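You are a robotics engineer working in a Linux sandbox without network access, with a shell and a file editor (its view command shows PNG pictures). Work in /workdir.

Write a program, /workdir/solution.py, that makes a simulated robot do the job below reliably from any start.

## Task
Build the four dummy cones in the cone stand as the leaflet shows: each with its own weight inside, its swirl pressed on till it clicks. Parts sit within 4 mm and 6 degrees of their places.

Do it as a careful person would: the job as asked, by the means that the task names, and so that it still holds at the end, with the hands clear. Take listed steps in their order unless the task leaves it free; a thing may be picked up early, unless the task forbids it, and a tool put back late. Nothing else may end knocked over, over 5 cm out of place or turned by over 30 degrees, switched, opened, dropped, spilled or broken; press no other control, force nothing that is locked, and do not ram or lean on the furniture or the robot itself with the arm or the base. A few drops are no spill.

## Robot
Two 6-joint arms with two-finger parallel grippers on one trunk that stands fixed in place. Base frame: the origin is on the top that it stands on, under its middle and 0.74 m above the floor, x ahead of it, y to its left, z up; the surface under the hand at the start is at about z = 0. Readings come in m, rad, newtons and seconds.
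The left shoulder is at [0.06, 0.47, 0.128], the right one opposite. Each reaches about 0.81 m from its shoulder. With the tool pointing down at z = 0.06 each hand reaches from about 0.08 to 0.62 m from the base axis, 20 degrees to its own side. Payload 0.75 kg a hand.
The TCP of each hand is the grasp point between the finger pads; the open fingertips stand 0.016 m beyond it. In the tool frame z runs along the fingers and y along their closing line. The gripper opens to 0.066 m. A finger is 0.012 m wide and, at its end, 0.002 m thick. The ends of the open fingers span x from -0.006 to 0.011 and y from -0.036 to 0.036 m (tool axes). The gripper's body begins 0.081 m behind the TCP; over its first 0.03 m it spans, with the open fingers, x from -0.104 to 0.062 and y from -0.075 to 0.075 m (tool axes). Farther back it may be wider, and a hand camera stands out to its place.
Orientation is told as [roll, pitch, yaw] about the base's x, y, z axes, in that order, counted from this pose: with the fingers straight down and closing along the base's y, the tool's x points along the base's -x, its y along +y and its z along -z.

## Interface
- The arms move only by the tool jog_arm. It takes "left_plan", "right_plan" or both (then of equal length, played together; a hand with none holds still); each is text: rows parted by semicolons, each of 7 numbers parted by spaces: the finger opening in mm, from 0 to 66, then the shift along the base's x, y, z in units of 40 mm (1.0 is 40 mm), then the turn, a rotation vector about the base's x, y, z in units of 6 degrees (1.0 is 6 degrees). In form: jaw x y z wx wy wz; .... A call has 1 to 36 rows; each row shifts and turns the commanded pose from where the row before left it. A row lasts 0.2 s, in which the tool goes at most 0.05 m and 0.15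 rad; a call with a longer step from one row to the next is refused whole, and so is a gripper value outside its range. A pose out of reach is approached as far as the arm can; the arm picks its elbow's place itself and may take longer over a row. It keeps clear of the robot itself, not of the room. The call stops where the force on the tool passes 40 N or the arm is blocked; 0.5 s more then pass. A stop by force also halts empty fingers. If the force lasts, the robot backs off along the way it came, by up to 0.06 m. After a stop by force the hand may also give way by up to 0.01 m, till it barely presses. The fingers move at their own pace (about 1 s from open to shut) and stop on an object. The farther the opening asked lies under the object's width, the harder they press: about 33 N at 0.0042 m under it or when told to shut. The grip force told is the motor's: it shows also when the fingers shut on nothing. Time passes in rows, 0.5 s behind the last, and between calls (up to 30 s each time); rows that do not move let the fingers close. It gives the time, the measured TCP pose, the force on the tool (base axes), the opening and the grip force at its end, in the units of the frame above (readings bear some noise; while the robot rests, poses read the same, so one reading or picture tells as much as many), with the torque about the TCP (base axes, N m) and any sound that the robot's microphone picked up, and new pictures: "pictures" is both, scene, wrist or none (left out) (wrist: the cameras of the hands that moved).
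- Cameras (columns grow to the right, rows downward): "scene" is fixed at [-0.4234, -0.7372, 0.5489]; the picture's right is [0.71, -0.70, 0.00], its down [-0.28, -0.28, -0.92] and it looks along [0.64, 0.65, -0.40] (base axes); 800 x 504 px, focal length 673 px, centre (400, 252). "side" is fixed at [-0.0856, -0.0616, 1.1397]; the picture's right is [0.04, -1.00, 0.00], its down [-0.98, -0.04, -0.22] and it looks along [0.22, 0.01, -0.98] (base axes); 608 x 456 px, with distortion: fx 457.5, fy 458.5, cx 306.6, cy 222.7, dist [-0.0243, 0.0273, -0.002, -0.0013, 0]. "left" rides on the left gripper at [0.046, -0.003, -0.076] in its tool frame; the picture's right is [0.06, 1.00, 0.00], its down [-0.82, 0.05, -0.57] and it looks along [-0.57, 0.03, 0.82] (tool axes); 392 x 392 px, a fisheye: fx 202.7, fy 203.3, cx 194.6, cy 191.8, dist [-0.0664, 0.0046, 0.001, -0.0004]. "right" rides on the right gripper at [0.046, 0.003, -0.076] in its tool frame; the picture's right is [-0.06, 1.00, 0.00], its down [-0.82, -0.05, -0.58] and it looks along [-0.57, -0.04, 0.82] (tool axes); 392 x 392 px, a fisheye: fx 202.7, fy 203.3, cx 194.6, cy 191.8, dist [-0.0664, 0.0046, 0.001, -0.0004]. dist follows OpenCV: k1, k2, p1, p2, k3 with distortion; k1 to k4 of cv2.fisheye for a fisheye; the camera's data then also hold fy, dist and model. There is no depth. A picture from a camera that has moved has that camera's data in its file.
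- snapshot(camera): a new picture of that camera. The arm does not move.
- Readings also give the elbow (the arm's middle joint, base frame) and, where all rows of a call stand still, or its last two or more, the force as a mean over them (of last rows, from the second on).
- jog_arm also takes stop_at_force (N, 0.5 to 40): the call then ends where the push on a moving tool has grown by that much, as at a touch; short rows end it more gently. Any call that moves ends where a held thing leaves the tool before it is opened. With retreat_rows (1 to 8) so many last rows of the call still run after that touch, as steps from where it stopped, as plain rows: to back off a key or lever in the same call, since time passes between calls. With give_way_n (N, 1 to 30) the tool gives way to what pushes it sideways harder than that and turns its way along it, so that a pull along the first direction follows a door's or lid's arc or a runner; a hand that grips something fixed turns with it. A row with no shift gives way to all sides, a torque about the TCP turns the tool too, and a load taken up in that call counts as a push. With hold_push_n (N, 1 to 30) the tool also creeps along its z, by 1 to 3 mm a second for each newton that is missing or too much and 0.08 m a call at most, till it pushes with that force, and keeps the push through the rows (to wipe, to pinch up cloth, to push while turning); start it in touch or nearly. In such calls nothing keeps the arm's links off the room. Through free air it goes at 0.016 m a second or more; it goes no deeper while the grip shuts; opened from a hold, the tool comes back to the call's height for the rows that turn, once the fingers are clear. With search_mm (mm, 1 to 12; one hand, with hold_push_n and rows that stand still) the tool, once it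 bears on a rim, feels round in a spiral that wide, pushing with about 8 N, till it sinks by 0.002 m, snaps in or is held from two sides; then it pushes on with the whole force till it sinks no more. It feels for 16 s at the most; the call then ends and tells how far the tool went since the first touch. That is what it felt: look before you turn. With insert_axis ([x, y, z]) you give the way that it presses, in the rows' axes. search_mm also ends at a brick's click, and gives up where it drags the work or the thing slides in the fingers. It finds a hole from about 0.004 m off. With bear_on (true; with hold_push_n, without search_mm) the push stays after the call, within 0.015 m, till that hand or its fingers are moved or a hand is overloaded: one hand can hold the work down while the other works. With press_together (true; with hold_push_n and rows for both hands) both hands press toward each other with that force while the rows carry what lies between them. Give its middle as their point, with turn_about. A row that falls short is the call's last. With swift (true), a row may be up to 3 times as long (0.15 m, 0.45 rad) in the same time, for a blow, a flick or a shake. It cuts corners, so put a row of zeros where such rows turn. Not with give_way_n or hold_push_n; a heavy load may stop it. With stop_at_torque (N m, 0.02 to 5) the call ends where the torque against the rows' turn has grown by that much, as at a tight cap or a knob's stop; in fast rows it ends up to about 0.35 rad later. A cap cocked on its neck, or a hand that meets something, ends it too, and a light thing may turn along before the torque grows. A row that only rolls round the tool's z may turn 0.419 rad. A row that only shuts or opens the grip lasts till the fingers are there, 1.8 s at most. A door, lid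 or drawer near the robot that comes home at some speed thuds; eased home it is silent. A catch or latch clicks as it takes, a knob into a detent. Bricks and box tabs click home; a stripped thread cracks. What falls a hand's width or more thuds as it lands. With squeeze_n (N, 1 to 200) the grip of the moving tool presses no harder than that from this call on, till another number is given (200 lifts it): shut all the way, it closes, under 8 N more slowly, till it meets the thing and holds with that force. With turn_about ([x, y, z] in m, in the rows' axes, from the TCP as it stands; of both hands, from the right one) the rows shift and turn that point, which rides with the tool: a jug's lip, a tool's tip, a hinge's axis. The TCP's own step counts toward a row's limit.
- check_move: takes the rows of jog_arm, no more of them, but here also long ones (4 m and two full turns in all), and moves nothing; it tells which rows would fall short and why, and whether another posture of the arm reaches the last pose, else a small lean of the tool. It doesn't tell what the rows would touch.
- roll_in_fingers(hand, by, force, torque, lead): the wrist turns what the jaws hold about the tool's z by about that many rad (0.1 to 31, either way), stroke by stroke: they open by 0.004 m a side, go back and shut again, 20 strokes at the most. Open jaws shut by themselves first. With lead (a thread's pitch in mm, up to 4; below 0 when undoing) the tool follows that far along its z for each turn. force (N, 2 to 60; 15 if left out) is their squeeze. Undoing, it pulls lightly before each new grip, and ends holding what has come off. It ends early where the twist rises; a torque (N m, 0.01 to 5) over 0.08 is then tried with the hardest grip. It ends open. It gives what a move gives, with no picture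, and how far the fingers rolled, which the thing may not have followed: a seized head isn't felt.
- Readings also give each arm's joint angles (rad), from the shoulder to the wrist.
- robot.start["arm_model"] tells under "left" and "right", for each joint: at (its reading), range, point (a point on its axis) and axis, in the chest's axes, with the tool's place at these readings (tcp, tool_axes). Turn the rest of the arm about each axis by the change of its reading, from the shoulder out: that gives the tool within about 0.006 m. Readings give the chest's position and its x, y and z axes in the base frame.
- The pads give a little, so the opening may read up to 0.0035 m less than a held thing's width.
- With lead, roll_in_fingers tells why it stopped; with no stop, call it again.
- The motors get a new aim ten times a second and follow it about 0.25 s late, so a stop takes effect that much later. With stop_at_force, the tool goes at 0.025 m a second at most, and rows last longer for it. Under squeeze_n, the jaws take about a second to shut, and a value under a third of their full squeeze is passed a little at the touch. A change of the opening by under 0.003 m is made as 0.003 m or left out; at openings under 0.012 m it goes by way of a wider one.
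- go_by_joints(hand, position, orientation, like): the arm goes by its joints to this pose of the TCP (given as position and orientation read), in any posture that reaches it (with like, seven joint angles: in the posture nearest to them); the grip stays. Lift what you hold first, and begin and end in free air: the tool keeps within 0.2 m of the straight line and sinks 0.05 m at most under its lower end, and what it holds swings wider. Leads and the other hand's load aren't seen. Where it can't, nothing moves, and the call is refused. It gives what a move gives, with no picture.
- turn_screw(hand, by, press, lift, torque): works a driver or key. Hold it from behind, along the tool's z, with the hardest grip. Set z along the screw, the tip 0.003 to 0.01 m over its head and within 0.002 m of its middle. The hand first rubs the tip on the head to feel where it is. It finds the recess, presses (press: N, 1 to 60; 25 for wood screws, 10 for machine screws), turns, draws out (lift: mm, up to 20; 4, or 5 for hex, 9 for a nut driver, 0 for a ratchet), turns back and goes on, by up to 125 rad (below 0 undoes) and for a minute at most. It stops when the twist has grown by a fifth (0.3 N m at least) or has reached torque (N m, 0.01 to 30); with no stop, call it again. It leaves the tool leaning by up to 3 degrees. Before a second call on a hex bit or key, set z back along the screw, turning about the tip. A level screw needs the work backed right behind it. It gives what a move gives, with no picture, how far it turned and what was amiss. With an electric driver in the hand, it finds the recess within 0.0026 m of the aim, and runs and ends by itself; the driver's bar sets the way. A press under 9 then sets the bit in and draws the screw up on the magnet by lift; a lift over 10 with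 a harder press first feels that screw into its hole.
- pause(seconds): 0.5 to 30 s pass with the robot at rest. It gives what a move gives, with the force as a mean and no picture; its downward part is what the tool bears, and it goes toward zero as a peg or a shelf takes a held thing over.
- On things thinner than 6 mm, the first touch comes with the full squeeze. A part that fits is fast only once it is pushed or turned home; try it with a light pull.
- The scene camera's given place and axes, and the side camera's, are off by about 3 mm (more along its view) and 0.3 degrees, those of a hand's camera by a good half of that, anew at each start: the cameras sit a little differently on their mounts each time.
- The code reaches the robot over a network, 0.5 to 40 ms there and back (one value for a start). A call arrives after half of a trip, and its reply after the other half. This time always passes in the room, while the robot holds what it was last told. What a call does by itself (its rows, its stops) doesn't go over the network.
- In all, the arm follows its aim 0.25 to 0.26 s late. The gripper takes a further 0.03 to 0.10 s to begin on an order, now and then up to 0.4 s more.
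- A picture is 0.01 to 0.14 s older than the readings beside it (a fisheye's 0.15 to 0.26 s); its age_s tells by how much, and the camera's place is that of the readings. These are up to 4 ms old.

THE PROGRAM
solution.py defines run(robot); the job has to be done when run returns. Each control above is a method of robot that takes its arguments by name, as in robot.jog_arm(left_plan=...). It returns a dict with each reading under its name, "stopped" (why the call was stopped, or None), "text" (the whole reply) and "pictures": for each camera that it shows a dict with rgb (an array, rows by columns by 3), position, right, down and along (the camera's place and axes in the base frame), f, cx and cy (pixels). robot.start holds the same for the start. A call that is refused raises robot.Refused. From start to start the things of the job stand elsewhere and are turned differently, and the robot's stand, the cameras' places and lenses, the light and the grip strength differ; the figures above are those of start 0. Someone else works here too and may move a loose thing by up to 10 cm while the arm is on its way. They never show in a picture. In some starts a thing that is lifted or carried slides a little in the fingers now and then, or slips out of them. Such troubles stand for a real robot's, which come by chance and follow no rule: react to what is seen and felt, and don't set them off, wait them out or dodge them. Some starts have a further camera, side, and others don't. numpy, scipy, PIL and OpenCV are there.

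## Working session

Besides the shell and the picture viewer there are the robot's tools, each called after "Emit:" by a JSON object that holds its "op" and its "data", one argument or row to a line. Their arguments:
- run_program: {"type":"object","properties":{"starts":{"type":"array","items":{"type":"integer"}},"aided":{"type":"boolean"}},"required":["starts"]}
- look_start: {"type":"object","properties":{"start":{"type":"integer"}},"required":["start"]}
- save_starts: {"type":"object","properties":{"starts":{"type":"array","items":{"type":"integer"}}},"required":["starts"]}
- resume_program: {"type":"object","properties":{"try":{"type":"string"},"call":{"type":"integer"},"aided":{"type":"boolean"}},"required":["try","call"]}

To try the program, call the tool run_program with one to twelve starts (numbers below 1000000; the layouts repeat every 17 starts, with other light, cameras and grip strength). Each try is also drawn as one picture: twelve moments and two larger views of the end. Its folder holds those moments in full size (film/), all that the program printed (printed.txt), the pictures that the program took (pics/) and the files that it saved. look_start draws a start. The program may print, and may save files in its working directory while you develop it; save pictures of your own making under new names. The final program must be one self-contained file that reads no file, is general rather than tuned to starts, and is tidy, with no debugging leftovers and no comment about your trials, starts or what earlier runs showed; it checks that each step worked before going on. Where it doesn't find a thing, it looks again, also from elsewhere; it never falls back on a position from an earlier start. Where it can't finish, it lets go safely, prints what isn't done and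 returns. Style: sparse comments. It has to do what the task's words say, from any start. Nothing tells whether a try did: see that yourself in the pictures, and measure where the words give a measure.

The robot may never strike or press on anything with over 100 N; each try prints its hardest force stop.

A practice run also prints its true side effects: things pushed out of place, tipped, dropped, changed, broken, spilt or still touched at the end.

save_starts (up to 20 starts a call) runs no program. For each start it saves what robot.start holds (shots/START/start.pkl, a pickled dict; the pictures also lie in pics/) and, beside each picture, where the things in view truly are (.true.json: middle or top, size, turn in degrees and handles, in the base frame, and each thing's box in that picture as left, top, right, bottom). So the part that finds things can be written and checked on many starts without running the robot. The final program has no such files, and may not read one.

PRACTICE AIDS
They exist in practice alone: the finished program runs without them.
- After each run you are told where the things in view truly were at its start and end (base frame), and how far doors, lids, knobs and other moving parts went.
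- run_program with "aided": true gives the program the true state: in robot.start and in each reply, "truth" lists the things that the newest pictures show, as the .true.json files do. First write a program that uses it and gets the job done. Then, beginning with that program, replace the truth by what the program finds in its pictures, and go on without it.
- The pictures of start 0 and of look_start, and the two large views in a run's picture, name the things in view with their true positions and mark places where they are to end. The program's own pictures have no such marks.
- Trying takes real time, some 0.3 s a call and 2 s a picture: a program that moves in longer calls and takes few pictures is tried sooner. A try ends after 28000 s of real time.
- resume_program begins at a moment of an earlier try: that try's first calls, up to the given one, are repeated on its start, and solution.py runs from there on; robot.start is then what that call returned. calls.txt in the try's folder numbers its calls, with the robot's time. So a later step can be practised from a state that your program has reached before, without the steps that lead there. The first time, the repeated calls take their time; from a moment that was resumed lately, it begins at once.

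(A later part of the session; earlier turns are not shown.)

Emit:
{"op": "run_program", "data": {
  "starts": [45,46,48,49,50,52],
  "aided": true
}}

```text
start 45: the program ran to its end; ended at 2011 s after 977 calls; force stops 0; side effects: none; picture: runs/019_start45/film.png
truly, at the start (base frame, m): dummy cone middle [0.155, 0.152, 0.038], turned 34.0 degrees; ballast weight middle [0.105, -0.03, 0.044], turned -90.0 degrees; dummy cone middle [-0.019, 0.106, 0.038], turned -112.0 degrees; ballast weight middle [0.105, 0.09, 0.044], turned -90.0 degrees; dummy cone middle [0.374, 0.254, 0.038], turned 29.0 degrees; ballast weight middle [0.105, -0.09, 0.044], turned -90.0 degrees; dummy cone middle [0.323, 0.001, 0.038], turned -37.0 degrees; ballast weight middle [0.105, 0.03, 0.044], turned -90.0 degrees; dummy swirl middle [0.044, -0.181, 0.035], turned -31.0 degrees; dummy swirl middle [0.174, -0.345, 0.035], turned -133.0 degrees; dummy swirl middle [0.299, -0.248, 0.035], turned 138.0 degrees; dummy swirl middle [0.135, -0.161, 0.035], turned 4.0 degrees; leaflet middle [0.498, -0.082, 0.133], turned -86.0 degrees
truly, at the end (base frame, m): dummy cone middle [0.24, 0.04, 0.043], turned 48.0 degrees; ballast weight middle [0.24, 0.12, 0.049], turned 105.0 degrees; dummy cone middle [0.24, 0.121, 0.043], turned -128.0 degrees; ballast weight middle [0.24, 0.041, 0.049], turned 171.0 degrees; dummy cone middle [0.24, -0.118, 0.046], turned 3.0 degrees; ballast weight middle [0.241, -0.04, 0.049], turned 67.0 degrees; dummy cone middle [0.24, -0.04, 0.043], turned -36.0 degrees; ballast weight middle [0.231, -0.094, 0.082], turned -28.0 degrees; dummy swirl middle [0.24, 0.121, 0.108], turned -76.0 degrees; dummy swirl middle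 [0.24, 0.04, 0.108], turned -103.0 degrees; dummy swirl middle [0.24, -0.04, 0.108], turned 153.0 degrees; dummy swirl middle [0.433, -0.44, 0.035], turned 6.0 degrees
Not done: the swirl of place 4. Last trouble: the brown does not go down.

start 46: the program ran to its end; ended at 1238 s after 419 calls; force stops 0; side effects: dc weight on the floor; picture: runs/019_start46/film.png
truly, at the start (base frame, m): dummy cone middle [0.069, 0.307, 0.038], turned -163.0 degrees; ballast weight middle [0.105, 0.02, 0.044], turned -90.0 degrees; dummy cone middle [0.233, 0.319, 0.038], turned -83.0 degrees; ballast weight middle [0.105, 0.14, 0.044], turned -90.0 degrees; dummy cone middle [0.37, 0.259, 0.038], turned -144.0 degrees; ballast weight middle [0.105, -0.04, 0.044], turned -90.0 degrees; dummy cone middle [0.348, 0.367, 0.038], turned 166.0 degrees; ballast weight middle [0.105, 0.08, 0.044], turned -90.0 degrees; dummy swirl middle [0.272, -0.212, 0.035], turned -63.0 degrees; dummy swirl middle [0.267, -0.413, 0.035], turned 155.0 degrees; dummy swirl middle [0.006, -0.322, 0.035], turned -108.0 degrees; dummy swirl middle [0.095, -0.135, 0.035], turned 94.0 degrees
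truly, at the end (base frame, m): dummy cone middle [0.24, 0.17, 0.043], turned -135.0 degrees; ballast weight middle [0.24, 0.169, 0.049], turned 6.0 degrees; dummy cone middle [0.239, 0.09, 0.043], turned -98.0 degrees; ballast weight middle [-0.301, 0.034, -0.731], turned -123.0 degrees; dummy cone middle [0.24, -0.07, 0.043], turned 172.0 degrees; ballast weight middle [0.062, -0.006, 0.021], turned -95.0 degrees; dummy cone middle [0.24, 0.011, 0.043], turned 106.0 degrees; ballast weight middle [0.241, -0.07, 0.049], turned -136.0 degrees; dummy swirl middle [0.24, 0.17, 0.108], turned -77.0 degrees; dummy swirl middle [0.267, -0.413, 0.035], turned 155.0 degrees; dummy swirl middle [0.006, -0.322, 0.035], turned -108.0 degrees; dummy swirl middle [0.24, -0.07, 0.108], turned 66.0 degrees
Not done: the weight of place 2, the weight of place 3, the swirl of place 2, the swirl of place 3. Last trouble: no further weight is found within reach.

start 48: the program ran to its end; ended at 1319 s after 475 calls; force stops 0; side effects: dc weight on the floor; picture: runs/019_start48/film.png
truly, at the start (base frame, m): dummy cone middle [0.215, 0.283, 0.038], turned 71.0 degrees; ballast weight middle [0.255, -0.03, 0.044], turned -90.0 degrees; dummy cone middle [0.502, 0.065, 0.038], turned 104.0 degrees; ballast weight middle [0.255, 0.09, 0.044], turned -90.0 degrees; dummy cone middle [0.143, 0.085, 0.038], turned -12.0 degrees; ballast weight middle [0.255, -0.09, 0.044], turned -90.0 degrees; dummy cone middle [0.351, 0.284, 0.038], turned -145.0 degrees; ballast weight middle [0.255, 0.03, 0.044], turned -90.0 degrees; dummy swirl middle [0.132, -0.346, 0.035], turned -17.0 degrees; dummy swirl middle [0.284, -0.243, 0.035], turned 100.0 degrees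; dummy swirl middle [0.495, -0.209, 0.035], turned -105.0 degrees; dummy swirl middle [0.146, -0.229, 0.035], turned -100.0 degrees; leaflet middle [0.655, -0.082, 0.133], turned -92.0 degrees
truly, at the end (base frame, m): dummy cone middle [0.389, -0.121, 0.043], turned 11.0 degrees; ballast weight middle [0.39, 0.119, 0.049], turned -30.0 degrees; dummy cone middle [0.391, 0.119, 0.043], turned 105.0 degrees; ballast weight middle [-0.523, 0.04, -0.731], turned -150.0 degrees; dummy cone middle [0.39, -0.039, 0.043], turned -25.0 degrees; ballast weight middle [0.39, -0.039, 0.049], turned -98.0 degrees; dummy cone middle [0.389, 0.04, 0.043], turned -159.0 degrees; ballast weight middle [0.013, 0.073, 0.009], turned -13.0 degrees; dummy swirl middle [0.391, 0.119, 0.108], turned 29.0 degrees; dummy swirl middle [0.284, -0.243, 0.035], turned 100.0 degrees; dummy swirl middle [0.39, -0.039, 0.108], turned -90.0 degrees; dummy swirl middle [0.146, -0.229, 0.035], turned -100.0 degrees
Not done: the weight of place 2, the weight of place 4, the swirl of place 2, the swirl of place 4. Last trouble: the green swirl did not click.

start 49: the program ran to its end; ended at 975 s after 422 calls; force stops 0; side effects: none; picture: runs/019_start49/film.png
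truly, at the start (base frame, m): dummy cone middle [0.145, 0.214, 0.038], turned 22.0 degrees; ballast weight middle [0.205, -0.08, 0.044], turned -90.0 degrees; dummy cone middle [0.188, 0.101, 0.038], turned -74.0 degrees; ballast weight middle [0.205, 0.04, 0.044], turned -90.0 degrees; dummy cone middle [0.293, 0.287, 0.038], turned -71.0 degrees; ballast weight middle [0.205, -0.14, 0.044], turned -90.0 degrees; dummy cone middle [0.36, 0.391, 0.038], turned 177.0 degrees; ballast weight middle [0.205, -0.02, 0.044], turned -90.0 degrees; dummy swirl middle [0.291, -0.375, 0.035], turned 8.0 degrees; dummy swirl middle [0.042, -0.21, 0.035], turned -54.0 degrees; dummy swirl middle [0.532, -0.32, 0.035], turned 104.0 degrees; dummy swirl middle [0.348, -0.478, 0.035], turned -21.0 degrees; leaflet middle [0.507, 0.056, 0.133], turned -81.0 degrees
truly, at the end (base frame, m): dummy cone middle [0.34, 0.071, 0.043], turned 39.0 degrees; ballast weight middle [0.34, 0.071, 0.049], turned -85.0 degrees; dummy cone middle [0.339, -0.09, 0.043], turned -89.0 degrees; ballast weight middle [0.34, -0.009, 0.049], turned -159.0 degrees; dummy cone middle [0.34, -0.17, 0.043], turned 178.0 degrees; ballast weight middle [0.339, -0.09, 0.049], turned -89.0 degrees; dummy cone middle [0.34, -0.009, 0.043], turned 128.0 degrees; ballast weight middle [0.34, -0.17, 0.049], turned 131.0 degrees; dummy swirl middle [0.34, 0.071, 0.108], turned 25.0 degrees; dummy swirl middle [0.34, -0.009, 0.108], turned -85.0 degrees; dummy swirl middle [0.339, -0.09, 0.108], turned -176.0 degrees; dummy swirl middle [0.34, -0.17, 0.108], turned 27.0 degrees
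All four cones are built.

start 50: the program ran to its end; ended at 1259 s after 457 calls; force stops 0; side effects: dc weight on the floor; picture: runs/019_start50/film.png
truly, at the start (base frame, m): dummy cone middle [0.079, 0.3, 0.038], turned 111.0 degrees; ballast weight middle [0.155, -0.03, 0.044], turned -90.0 degrees; dummy cone middle [0.389, 0.082, 0.038], turned -63.0 degrees; ballast weight middle [0.155, 0.09, 0.044], turned -90.0 degrees; dummy cone middle [0.278, 0.392, 0.038], turned -15.0 degrees; ballast weight middle [0.155, -0.09, 0.044], turned -90.0 degrees; dummy cone middle [0.372, 0.26, 0.038], turned -119.0 degrees; ballast weight middle [0.155, 0.03, 0.044], turned -90.0 degrees; dummy swirl middle [0.186, -0.269, 0.035], turned -76.0 degrees; dummy swirl middle [0.311, -0.418, 0.035], turned -137.0 degrees; dummy swirl middle [0.368, -0.281, 0.035], turned 131.0 degrees; dummy swirl middle [0.071, -0.134, 0.035], turned 163.0 degrees; leaflet middle [0.55, 0.016, 0.133], turned -88.0 degrees
truly, at the end (base frame, m): dummy cone middle [0.29, 0.12, 0.043], turned 143.0 degrees; ballast weight middle [0.29, 0.12, 0.049], turned 112.0 degrees; dummy cone middle [0.29, -0.12, 0.043], turned -90.0 degrees; ballast weight middle [0.289, 0.041, 0.049], turned -127.0 degrees; dummy cone middle [0.29, 0.041, 0.043], turned -61.0 degrees; ballast weight middle [0.29, -0.04, 0.049], turned -49.0 degrees; dummy cone middle [0.29, -0.04, 0.043], turned -149.0 degrees; dummy swirl middle [0.29, 0.12, 0.108], turned -105.0 degrees; dummy swirl middle [0.29, 0.041, 0.108], turned -91.0 degrees; dummy swirl middle [0.29, -0.04, 0.108], turned 161.0 degrees; dummy swirl middle [0.071, -0.134, 0.035], turned 163.0 degrees
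Not done: the weight of place 4, the swirl of place 4. Last trouble: no further weight is found within reach.

start 52: the program ran to its end; ended at 2038 s after 626 calls; force stops 0; side effects: none; picture: runs/019_start52/film.png
truly, at the start (base frame, m): dummy cone middle [0.384, 0.307, 0.038], turned 45.0 degrees; ballast weight middle [0.255, 0.07, 0.044], turned -90.0 degrees; dummy cone middle [0.247, 0.365, 0.038], turned -85.0 degrees; ballast weight middle [0.255, 0.19, 0.044], turned -90.0 degrees; dummy cone middle [0.469, 0.212, 0.038], turned 62.0 degrees; ballast weight middle [0.255, 0.01, 0.044], turned -90.0 degrees; dummy cone middle [0.45, 0.117, 0.038], turned -113.0 degrees; ballast weight middle [0.255, 0.13, 0.044], turned -90.0 degrees; dummy swirl middle [0.205, -0.279, 0.035], turned 35.0 degrees; dummy swirl middle [0.411, -0.324, 0.035], turned 161.0 degrees; dummy swirl middle [0.49, -0.142, 0.035], turned 44.0 degrees; dummy swirl middle [0.16, 0.031, 0.035], turned -170.0 degrees; leaflet middle [0.665, 0.099, 0.133], turned -90.0 degrees
truly, at the end (base frame, m): dummy cone middle [0.39, 0.22, 0.043], turned 30.0 degrees; ballast weight middle [0.39, 0.22, 0.049], turned -66.0 degrees; dummy cone middle [0.389, 0.14, 0.043], turned -102.0 degrees; ballast weight middle [0.389, 0.14, 0.049], turned -169.0 degrees; dummy cone middle [0.39, -0.02, 0.043], turned 32.0 degrees; ballast weight middle [0.391, 0.061, 0.049], turned 139.0 degrees; dummy cone middle [0.39, 0.061, 0.043], turned -116.0 degrees; ballast weight middle [0.221, 0.131, 0.023], turned -86.0 degrees; dummy swirl middle [0.39, 0.22, 0.108], turned 143.0 degrees; dummy swirl middle [0.389, 0.14, 0.108], turned -79.0 degrees; dummy swirl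 middle [0.39, 0.061, 0.108], turned 73.0 degrees; dummy swirl middle [0.16, 0.031, 0.035], turned -170.0 degrees
Not done: the weight of place 4, the swirl of place 4. Last trouble: no further weight is found within reach.
```

```bash
cd /workdir && ls && cat dev/build.sh && wc -l src/*.py && python3 dev/rep.py 019 | uniq -f1 -c | head -80
```

```text
dev
pics
runs
shots
solution.py
src
src_v1
src_v2
start0
v
#!/bin/bash
cd /workdir
if [ "$1" = final ]; then cat src/*.py | grep -v '# DEV$' > solution.py; else cat src/*.py $1 dev/harness.py > solution.py; fi
cat src/*.py dev/harness.py > dev/sol.py
  248 src/a_geometry.py
  284 src/b_picture.py
  226 src/c_arm.py
  415 src/d_world.py
  134 src/dd_hunt.py
  221 src/e_plan.py
  460 src/f_job.py
 1988 total
      1 == 019_start45 plans 40 push [27, 20, 27] minshare hand 0.35 placed 0.73
      1    71 PLAN brass 2 0.0 right 0 None 
      1       79 NOTE DROP brass 5 9
      1       84 NOTE found brass astray None [140.5 3.5 16.9] 77
      1    84 PLAN brass 2 20.5 right 110 [ 340. -180.] 1.57
      1       93 SETBACK the right arm does not get to its place
      1    141 PLAN blue 1 0.0 left 0 None 
      1       149 NOTE DROP blue 7 9
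      1       154 NOTE found blue astray None [149.3 51.8 20.3] 72
      1    180 PLAN steel 3 0.0 right 0 None 
      1       188 NOTE DROP steel 12 12
      1       208 NOTE found steel astray None [205.3 -93.4 37.6] 81
      1    208 PLAN black 0 0.0 left 0 None 
      1       216 NOTE DROP black 7 11
      1       224 NOTE found black astray None [182.9 -28.3 8.6] 89
      1    224 PLAN steel None 40.8 right 10 None 
      1       229 NOTE drag steel [-16.9 -2.2 0. ]
      1       261 NOTE found steel astray None [200.6 -85.7 43. ] 90
      1    261 PLAN steel None 40.5 right 10 None 
      1       265 NOTE drag steel [-16.9 2.2 0. ]
      1       277 NOTE found steel stand 3 [ 245.7 -119.4 48.6] 0
      1    277 PLAN black None 42.8 left 10 None 
      1       282 NOTE drag black [-16.9 -2.2 0. ]
      1       288 NOTE found black astray None [175.3 -33.1 14.8] 80
      1    288 PLAN black None 40.4 right 10 None 
      1       292 NOTE drag black [-16.9 -2.2 0. ]
      1       298 NOTE found black astray None [167.9 -35.3 8.4] 89
      1    391 PLAN brown 3 0.3 right 0 None 
      1       403 RETRY the brown does not go down stopped in row 3 (right hand): the force on the tool changed by as much as was asked; the com
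      1       405 hold [ -0.3 0.1 -0.2 0.3 116.1 -0. ] 0.0526 False
      1       412 RETRY the brown does not go down None
      1       414 hold [ -0.7 0.2 -0.3 1.8 181.5 -0.5] 0.0526 False
      1       419 RETRY the brown does not go down stopped in row 4 (right hand): the force on the tool changed by as much as was asked; the com
      1       419 SETBACK the brown does not go down [None, "stopped in row 4 (right hand): the force on the tool changed by as much as was aske
      1    429 PLAN brown 3 0.7 right -10 None 
      1       442 RETRY the brown does not go down stopped in row 4 (right hand): the force on the tool changed by as much as was asked; the com
      1       444 hold [ 0. 0.2 -0.2 9.7 122.8 0.6] 0.0523 False
      2       452 RETRY the brown does not go down stopped in row 4 (right hand): the force on the tool changed by as much as was asked; the com
      1       461 SETBACK the brown does not go down [None, "stopped in row 4 (right hand): the force on the tool changed by as much as was aske
      1    470 PLAN brown 3 1.2 right 10 None 
      2       481 RETRY the brown does not go down stopped in row 3 (right hand): the force on the tool changed by as much as was asked; the com
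      1       495 RETRY the brown does not go down stopped in row 4 (right hand): the force on the tool changed by as much as was asked; the com
      1       495 SETBACK the brown does not go down [None, "stopped in row 4 (right hand): the force on the tool changed by as much as was aske
      1    504 PLAN brown 3 2.3 right -20 None 
      3       516 RETRY the brown does not go down stopped in row 4 (right hand): the force on the tool changed by as much as was asked; the com
      1       530 SETBACK the brown does not go down [None, "stopped in row 4 (right hand): the force on the tool changed by as much as was aske
      1    539 PLAN brown 3 2.8 right 20 None 
      1       550 RETRY the brown does not go down None
      1       552 hold [-0.2 -0.2 -0.7 -0.8 47.4 0.3] 0.0523 False
      1       557 RETRY the brown does not go down stopped in row 3 (right hand): the force on the tool changed by as much as was asked; the com
      1       559 hold [ 0.1 0.1 -0.1 -0.1 96.2 0. ] 0.0523 False
      1       564 RETRY the brown does not go down None
      1       564 SETBACK the brown does not go down
      1    574 PLAN brown 3 3.5 right 5 None 
      1       586 RETRY the brown does not go down stopped in row 4 (right hand): the force on the tool changed by as much as was asked; the com
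      1       593 RETRY the brown does not go down stopped in row 3 (right hand): the force on the tool changed by as much as was asked; the com
      1       595 hold [ -0.4 -0. 0.7 4.8 135.7 -0.9] 0.0523 False
      1       600 RETRY the brown does not go down None
      1       600 SETBACK the brown does not go down
      1    609 PLAN brown 3 4.3 right -10 None 
      1       623 RETRY the brown does not go down stopped in row 3 (right hand): the force on the tool changed by as much as was asked; the com
      1       625 hold [ 0.1 0.2 -0.7 3.4 95.7 0.3] 0.0519 False
      2       631 RETRY the brown does not go down stopped in row 3 (right hand): the force on the tool changed by as much as was asked; the com
      1       639 SETBACK the brown does not go down [None, "stopped in row 3 (right hand): the force on the tool changed by as much as was aske
      1    648 PLAN brown 3 4.9 right 15 None 
      1       659 RETRY the brown does not go down stopped in row 4 (right hand): the force on the tool changed by as much as was asked; the com
      1       661 hold [-0.1 -0.2 -1. -1.4 47.1 0.5] 0.0523 False
      1       666 RETRY the brown does not go down stopped in row 4 (right hand): the force on the tool changed by as much as was asked; the com
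      1       668 hold [-0.2 -0. 0.3 -0.4 90.4 0.2] 0.0523 False
      1       674 RETRY the brown does not go down None
      1       674 SETBACK the brown does not go down
      1       676 hold [ -0.2 0.1 0.1 -2.7 125.2 1.5] 0.0523 False
      1    682 PLAN brown 3 5.6 right 0 None 
      1       694 RETRY the brown does not go down stopped in row 4 (right hand): the force on the tool changed by as much as was asked; the com
      1       701 RETRY the brown does not go down stopped in row 3 (right hand): the force on the tool changed by as much as was asked; the com
      1       703 hold [ -1. -0.2 0.8 4.7 184.6 -1.3] 0.0523 False
      1       708 RETRY the brown does not go down stopped in row 3 (right hand): the force on the tool changed by as much as was asked; the com
      1       708 SETBACK the brown does not go down [None, "stopped in row 3 (right hand): the force on the tool changed by as much as was aske
      1       710 hold [ -0.8 0. -0.4 3. 178.3 -1. ] 0.0523 False
      1    716 PLAN brown 3 6.3 right -20 None 
```

```bash
cd /workdir && cat src/f_job.py
```

```text
KINDS = ("cone", "weight", "swirl")


def wanted(kind, slot):
    return {"cone": "cone", "weight": WEIGHTS[slot], "swirl": SWIRLS[slot]}[kind]


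class Job:
    """Finds the parts and builds the cones, checking each step."""

    def __init__(self, robot):
        self.robot = robot
        self.arms = [Arm(robot, "left"), Arm(robot, "right")]
        self.world = World(self.arms)
        self.planner = Planner(self.world)
        self.unread, self.earlier, self.last_seen, self.not_found = [], {}, {}, Counter()
        self.surveyed, self.trouble, self.legs = False, None, Counter()

    def look(self, arm):
        picture = arm.picture()
        self.world.locate_camera(arm, picture)
        if arm.held:
            arm.held.pose = arm.tool @ arm.hold
        return picture

    def travel(self, arm, target):
        for other in self.arms:
            if other is not arm:
                self.park(other)
        path, arm.parked = self.planner.route(arm, arm.within_reach(target)), False
        if not arm.move(path, picture=True) and (arm.reply["stopped"] or arm.off(path[-1]) > .025):
            raise Setback("the %s arm was stopped on its way" % arm.side)

    def park(self, arm):
        if not arm.parked:
            arm.jaw = arm.jaw if arm.held else WIDE_OPEN
            rest = arm.from_polar((.3 * arm.outward, .24, .22, 0, 0, 0))
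            arm.parked = arm.move(self.planner.route(arm, rest))
        if not arm.parked:
            raise Setback("the %s arm was stopped on its way back" % arm.side)

    def park_both(self):
        for arm in self.arms:
            self.park(arm)

    def scan(self, arm, point, back=.06, height=.22, roll=0.):
        """Looks at a point of the bench with a hand camera, if there is room for that."""
        view = arm.within_reach(pose((*point[:2], height), UP * (arm.bearing(point) + roll))
                                @ pose((-back, 0, 0)) @ FINGERS_DOWN)
        if (arm.stretch(view) > REACH + .003 or arm.polar(view)[1] < NEAREST + .02
                or self.planner.room(arm, view, WIDE_OPEN) < .025):
            return
        arm.jaw = WIDE_OPEN
        self.travel(arm, view)
        picture = self.look(arm)
        self.unread.append((arm, arm.reading, picture))

    def posed_pictures(self):
        """The pictures that have not been read yet, posed with the latest calibration."""
        for arm, reading, picture in self.unread:
            if arm:
                picture.pose = arm.true_pose(reading) @ arm.mount
        return [picture for _, _, picture in self.unread]

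    def read_pictures(self):
        """Looks for the leaflet and the standing parts."""
        pictures, self.unread = self.posed_pictures(), []
        for picture in pictures:
            self.world.find_leaflet(picture)
        for picture in pictures:
            self.world.update_parts(picture)
        return pictures

    def overview(self):
        """Reads the fixed cameras with both arms out of the way."""
        self.park_both()
        for camera in self.robot.start["pictures"]:
            if camera not in ("left", "right"):
                picture = Picture(self.robot.snapshot(camera=camera)["pictures"][camera])
                picture.balance()
                self.world.locate_fixed_camera(picture)
                picture.compare(self.earlier.get(camera, picture))
                if not self.lacks("steel"):
                    self.earlier[camera] = picture
                self.unread.append((None, None, picture))
        return self.read_pictures()

    def survey(self):
        """Finds the stand, the rack and the leaflet, and calibrates both arms against them."""
        world = self.world
        for arm in self.arms:
            side = arm.outward
            for x, y in (.3, .08), (.3, -.02), (.38, .08), (.22, .08), (.3, .18), (.2, -.05):
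                if not arm.calibrated:
                    self.scan(arm, np.array([x, side * y]), .1)
            if not arm.calibrated:
                raise Setback("the %s hand camera does not find the stand" % arm.side)
            for y, back, height, roll in (.12, .2, .16, 0), (.06, .08, .16, .9), (0, .04, .2, -.3):
                point = carried(world.fixture("stand"), (0, side * y, 0))
                self.scan(arm, point, back, height, side * roll)
        for (x, roll), arm in product(((-.05, 1.), (-.13, .6), (-.16, -.4)), self.arms[::-1]):
            if "rack" not in world.fixtures:
                point = carried(world.fixture("stand"), (x, 0, 0))
                self.scan(arm, point, .03, .19, arm.outward * roll)
                world.find_rack(self.posed_pictures())
        if "rack" not in world.fixtures:
            raise Setback("the weights are not found")
        self.overview()
        self.surveyed = True
        self.search(("cone",) + SWIRLS)
        _note('parts', [(p.name, *(p.pose[:2, 3] * 1e3).round().tolist()) for p in world.parts])  # DEV

    def lacks(self, name):
        """How many parts of that name are not accounted for."""
        return max(0, (4 if name == "cone" else 1) - sum(p.name == name for p in self.world.parts))

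    def search(self, names):
        for name in names:
            while self.lacks(name) and self.not_found[name] < 2:
                if not self.find(name):
                    self.not_found[name] += 1
                    break

    def close_views(self, point):
        """Up to three hand pictures of a point, from different sides."""
        arms = sorted(self.arms, key=lambda a: np.linalg.norm(point - a.shoulder) + .1 * a.parked)
        sides = (0, 0), (.1, 1), (.1, -1), (.15, 0)
        for arm, height, (back, roll) in product(arms, (.17, .22), sides):
            if len(self.unread) < 3:
                self.scan(arm, point, back, height, roll)
        return self.read_pictures()

    def looks_for(self, name):
        """Yields new pictures, with the point that they show from several sides, if any."""
        near = self.last_seen.get(name)
        if near is not None:
            yield self.close_views(near), near
        yield self.overview(), None
        if near is not None:
            for y in .08, -.08:
                point = carried(self.world.fixture("stand"), (-.06 * (name in WEIGHTS), y, .04))
                yield self.close_views(point), point
        for arm in self.arms[::1 if name == "cone" else -1]:
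            for bearing, radius in ((0, .5), (-.5, .52), (-1, .52), (-1.5, .4), (-1.5, .22),
                                    (-.5, .24), (.6, .24)):
                point = arm.from_polar((bearing * arm.outward, radius, 0, 0, 0, 0))[:3, 3]
                for back in .03, .1, .17:
                    if not self.unread:
                        self.scan(arm, point, back, .25)
                yield self.read_pictures(), None

    def find(self, name):
        """Looks from one place after another till one more part of that name is known."""
        hunt, lacking, leads = Hunt(self.world, name, self.last_seen.get(name)), self.lacks(name), 8
        for pictures, point in self.looks_for(name):
            for leads_left in 2, 1, 0:
                if self.lacks(name) < lacking:
                    return True
                part = hunt.examine(pictures, point)
                if part:
                    part.home = (part.place == "stand" and part.kind != "swirl"
                                 and name == wanted(part.kind, part.slot))
                    self.world.parts.append(part)
                    _note('NOTE found', name, part.place, part.slot, part.middle * 1e3, round(np.degrees(lean(part.pose))))  # DEV
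                    return True
                point = hunt.lead()
                if point is None or not leads or not leads_left:
                    break
                pictures, leads = self.close_views(point), leads - 1
        _note('NOTE not found', name)  # DEV
        return False

    def forget(self, part):
        """Has the part searched for again; unless it is plainly gone, it may lie any way."""
        if part in self.world.parts:
            self.world.parts.remove(part)
            self.world.dropped.add(part.name)
        self.last_seen[part.name] = part.middle

    def sight(self, arm, part):
        """Measures a part anew from close by; gives how far it is from where it was taken to be."""
        world, before, picture = self.world, part.middle, self.look(arm)
        world.update_parts(picture)
        if part in world.parts and part.seen_in is not picture:
            share = world.find_again(picture, part)
            part.quality = (0, share)  # DEV
            if share > {"bench": .65, "rack": .38}.get(part.place, .5):
                part.seen_in = picture
        if part.seen_in is not picture:
            self.forget(part)
            raise Setback("the %s is not where it was" % part.name)
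        _note('sight', part.name, part.middle * 1e3, np.round(part.quality, 2) * 100, round(np.degrees(lean(part.pose))))  # DEV
        return np.linalg.norm(part.middle - before)

    def pick(self, leg):
        def grip(height=0.):
            T = part.frame @ grasp(part.kind, leg.tilt, leg.spin)
            return pose(unit(UP - T[2, 1] * T[:3, 1]) * height) @ T

        arm, part = leg.arm, leg.part
        part.pose, arm.jaw = leg.frame, opening_for(part)
        hover = .035 + (part.height - GRIP_HEIGHT[part.kind] if part.upright else part.radius)
        self.travel(arm, grip(hover))
        if self.sight(arm, part) > .025 or not self.planner.allows(arm, grip(), part):
            raise Setback("the %s needs another grip" % part.name)
        arm.settle(arm.within_reach(grip(min(hover - .018, .04))), .002)
        arm.go(grip(), .005, stop_at_force=18, picture=True)
        if arm.off(grip()) > .012:
            raise Setback("the fingers met something beside the %s" % part.name)
        if self.sight(arm, part) > .008:
            raise Setback("the %s has moved" % part.name)
        arm.settle(grip(), .0014)
        arm.set_jaw(0, picture=True)
        _note('grip', arm.opening)  # DEV
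        if abs(arm.opening - 2 * part.radius + .0015) > .004:
            self.forget(part)
            raise Setback("the fingers missed the %s" % part.name)
        # The pads centre the part and set it square to the closing line.
        pivot = pose(UP * GRIP_HEIGHT[part.kind])
        ideal = inverse(grasp(part.kind, leg.tilt)) @ pivot
        seen = inverse(arm.tool) @ part.frame @ pose(turn=UP * leg.spin) @ pivot
        hold = nudged(ideal, twist_between(ideal, seen) * (1, 0, 1, 0, 1, 0)) @ inverse(pivot)
        arm.held, arm.hold, arm.texture, part.place = part, hold, None, "hand"
        self.check_hold(arm, just_gripped=True)
        if not arm.lift(.03):
            raise Setback("the %s did not come up" % part.name)

    def drag(self, leg):
        """Rolls or slides a fallen part out of a tight place with a fingertip."""
        def tip(height=0.):
            return raised(crest(part, part.pose), height) @ touch(leg.tilt, leg.spin)

        arm, part = leg.arm, leg.part
        part.pose, arm.jaw = leg.frame, .03
        self.travel(arm, tip(.05))
        if self.sight(arm, part) > .01:
            raise Setback("the %s has moved" % part.name)
        arm.set_jaw(0)
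        arm.settle(tip(.008), .0015)
        shift = self.planner.way_out(part)
        _note('NOTE drag', part.name, shift * 1e3)  # DEV
        for target in tip(), pose(shift) @ tip():
            if not arm.go(target, .003, touching=True, push=6):
                break
            _note('dragged', twist_between(target, arm.tool) * 1e3, arm.force)  # DEV
        arm.lift(.06)
        self.forget(part)

    def check_hold(self, arm, just_gripped=False):
        """Measures how the part sits in the fingers, unless it looks just as it did before."""
        part, picture = arm.held, self.look(arm)
        if not arm.grips():
            raise Setback("the %s has slipped out" % part.name)
        if arm.texture is None or picture.likeness(*arm.texture) < .5:
            if not self.world.find_in_hand(picture, arm, just_gripped):
                part.pose = arm.tool @ arm.hold
                if just_gripped:
                    return picture
                raise Setback("the %s is not seen in the fingers" % part.name)
            _note('hold', twist_between(*(h @ pose(UP * GRIP_HEIGHT[part.kind]) for h in (arm.hold, inverse(arm.tool) @ part.pose))) * 1e3, arm.opening, just_gripped)  # DEV
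            arm.hold = inverse(arm.tool) @ part.pose
        arm.texture = picture.texture(part)
        return picture

    def put(self, arm, slot, spot, slant=0.):
        """Sets the held part into its slot or, if a spot is given, on the bench there."""
        part, kind, world, planner = arm.held, arm.held.kind, self.world, self.planner
        depth = ENTRY[kind] - SEAT[kind] if spot is None else 0.

        def foot():
            return (world.seat(kind, slot) if depth else stand)[:3, 3]

        def aim(height):
            T = pose(turn=np.cross(part.pose[:3, 2], stand[:3, 2])) @ part.pose
            T[:3, 3] = foot() + UP * height
            return T @ inverse(arm.hold)

        def lower(height):
            for _ in range(3):
                arm.go(aim(height), .004, stop_at_force=16)
                gap = part.pose[2, 3] - foot()[2] - height
                _note('down', round(height * 1e3), not arm.reply['stopped'], twist_between(aim(height), arm.tool) * 1e3, arm.force)  # DEV
                if not arm.grips():
                    raise Setback("the %s has slipped out" % part.name)
                if gap < .0025:
                    break
            return gap < (.014 if kind == "weight" else .004 if depth else .008)

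        beside = world.in_slot(slot) if depth else []
        for _ in range(3):
            place = world.seat(kind, slot) if depth else spot
            stand = planner.put_pose(arm, place, slant, depth + .008, beside)
            if stand is None:
                raise Setback("the %s cannot be set down with this grip" % part.name)
            self.travel(arm, raised(stand, depth + .025) @ inverse(arm.hold))
            world.update_parts(self.check_hold(arm))
            if planner.allows(arm, aim(0), part, depth + .008, beside):
                break
        arm.go(arm.within_reach(aim(depth + .011)), .01, picture=True)
        self.check_hold(arm)
        arm.settle(aim(depth + .007), .001 if depth else .002, GRIP_HEIGHT[kind])
        stages = {"cone": (.028, .001), "weight": (.046, .024, .001), "swirl": (.004,)}[kind]
        arm.clicked = False
        if not all(lower(height) for height in (stages if depth else (-.001,))):
            raise Setback("the %s does not go down" % part.name)
        if kind == "swirl" and depth:
            self.press(arm, aim(0))
        if depth:
            part.pose, part.place, part.slot = pose(foot()), "stand", slot
        elif abs(slant) > 1 or kind == "weight":
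            part.pose, part.place, part.slot = stand, "astray", None
        else:
            part.pose, part.place, part.slot = pose(foot() * (1, 1, 0)), "bench", None
        arm.held, part.doubt = None, 1.
        arm.set_jaw(RELEASE[kind] if depth else 2 * part.radius + .025)
        arm.lift(.045, picture=bool(depth))
        if depth:
            self.verify(self.look(arm), part)
            part.home = kind != "swirl" or arm.clicked
            if not part.home:
                raise Setback("the %s swirl did not click" % part.name)

    @staticmethod
    def press(arm, home):
        """Presses harder and harder till the swirl clicks."""
        for push in 12, 20, 27, 33, 39, 45, 50:
            if arm.clicked or arm.force[2] > 31:
                break
            free = arm.go(home, .002, touching=True, push=push)
            _note('press', push, twist_between(home, arm.tool) * 1e3, arm.force, arm.clicked)  # DEV
            if not free or not -.005 < arm.tool[2, 3] - home[2, 3] < .006:
                break
        arm.go(arm.tool, touching=True)

    def verify(self, picture, part):
        """Makes sure that a part which was let go sits where it should."""
        expected, spread = part.pose, np.diag([.001, .001, .002, .015, .015, .001])
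        share, _ = self.world.fit([picture], part, spread)
        error, part.pose = twist_between(expected, part.pose), expected
        _note('placed', part.name, part.slot, round(share, 2), error * 1e3)  # DEV
        if share < .5 or np.linalg.norm(error[:3] * (1, 1, .7)) > .004:
            self.forget(part)
            raise Setback("the %s is not seen in its place" % part.name)

    def done(self, kind, slot):
        return any(part.home and part.kind == kind for part in self.world.in_slot(slot))

    def open_slots(self, kind):
        return [slot for slot in range(4) if not self.done(kind, slot)
                and all(self.done(earlier, slot) for earlier in KINDS[:KINDS.index(kind)])]

    def next_leg(self, part, slot):
        if self.legs[part.name] > (28 if part.kind == "cone" else 16):
            return None
        leg = self.planner.plan(part, slot)
        if not part.upright and (leg is None or len(part.failed_grips) > 2):
            return self.planner.plan_drag(part) or leg
        return leg

    def fit_next(self, kind):
        """Takes one part a leg further: a misplaced one first, then by how far its slot is."""
        world, choices = self.world, []
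        self.search({wanted(kind, slot) for slot in self.open_slots(kind)})
        for slot in self.open_slots(kind):
            legs = [self.next_leg(part, slot) for part in world.parts
                    if part.name == wanted(kind, slot) and not part.home]
            choices += sorted(filter(None, legs), key=lambda leg: leg.cost)[:1]
        if not choices:
            raise Setback("no further %s is found within reach" % kind)
        leg = max(choices, key=lambda leg: (
            leg.slot is not None and self.legs[leg.part.name] < 8,
            leg.part.place in ("astray", "stand"),
            np.linalg.norm(world.hole(leg.slot or 0)[:3, 3] - leg.arm.shoulder)))
        arm, part = leg.arm, leg.part
        _note('PLAN', part.name, leg.slot, round(leg.cost, 1), arm.side, round(np.degrees(leg.tilt)), leg.spot if leg.spot is None else leg.spot[:2, 3] * 1e3, leg.slant or '')  # DEV
        self.legs[part.name] += 1
        if leg.slot is None:
            return self.drag(leg)
        part.failed_grips.append((arm, leg.tilt))
        self.pick(leg)
        for attempts_left in 2, 1, 0:
            try:
                self.put(arm, leg.slot, leg.spot, leg.slant)
                break
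            except Setback as setback:  # DEV
                _note('RETRY', setback, arm.reply['stopped'])  # DEV
                if not attempts_left or not arm.grips(): raise  # DEV
                self.back_off(arm)  # DEV
            except Setback:
                if not attempts_left or not arm.grips():
                    raise
                self.back_off(arm)
        part.failed_grips.pop()

    @staticmethod
    def back_off(arm):
        """Lifts the hand, and what it holds, clear of the things on the bench."""
        lowest, arm.texture = arm.held.pose[2, 3] if arm.held else arm.tool[2, 3] - .02, None
        arm.lift(np.clip(.11 - lowest, .01, .09))

    def recover(self):
        """Leaves both hands empty and in free air."""
        for arm in self.arms:
            if arm.parked:
                continue
            if arm.grips():
                self.back_off(arm)
                self.set_aside(arm)
            if arm.held:
                self.forget(arm.held)
                arm.held = None
            if arm.jaw == 0:
                arm.set_jaw(max(arm.opening + .012, .03))
            self.back_off(arm)

    def set_aside(self, arm):
        """Puts the held part on the bench: upright if it can be, else as it is held."""
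        part = arm.held
        spots = self.planner.free_spots(part, [arm], 3)
        for slant, sign, spot in product(SLANTS[part.kind], (1, -1), spots):
            if self.planner.put_pose(arm, spot, sign * slant, .008, []) is not None:
                try:
                    return self.put(arm, None, spot, sign * slant)
                except Setback:
                    break
        if arm.grips() and spots:
            self.back_off(arm)
            arm.go(arm.within_reach(pose((spots[0][:3, 3] - part.middle) * (1, 1, 0)) @ arm.tool))
            body = hand_shape(arm.opening)
            room = min(part.gap, self.planner.clearance(arm.tool, body[body[:, 3] > 0], [part]))
            arm.go(raised(arm.tool, -room), .005, stop_at_force=12)

    def persevere(self, step, finished, tries):
        while tries and not finished():
            try:
                step()
            except (Setback, self.robot.Refused) as setback:
                _note('SETBACK', setback, [arm.reply['stopped'] for arm in self.arms])  # DEV
                tries, self.trouble = tries - 1, setback
                self.recover()

    def build(self):
        for arm in self.arms:
            arm.picture()
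        self.persevere(self.survey, lambda: self.surveyed, 3)
        for kind in KINDS if self.surveyed else ():
            self.persevere(lambda: self.fit_next(kind), lambda: not self.open_slots(kind), 16)
        self.persevere(self.park_both, lambda: all(arm.parked for arm in self.arms), 3)
        undone = ["the %s of place %d" % (kind, slot + 1)
                  for kind, slot in product(KINDS, range(4)) if not self.done(kind, slot)]
        if undone:
            print("Not done: %s. Last trouble: %s." % (", ".join(undone), self.trouble))
        else:
            print("All four cones are built.")


def run(robot):
    Job(robot).build()
```

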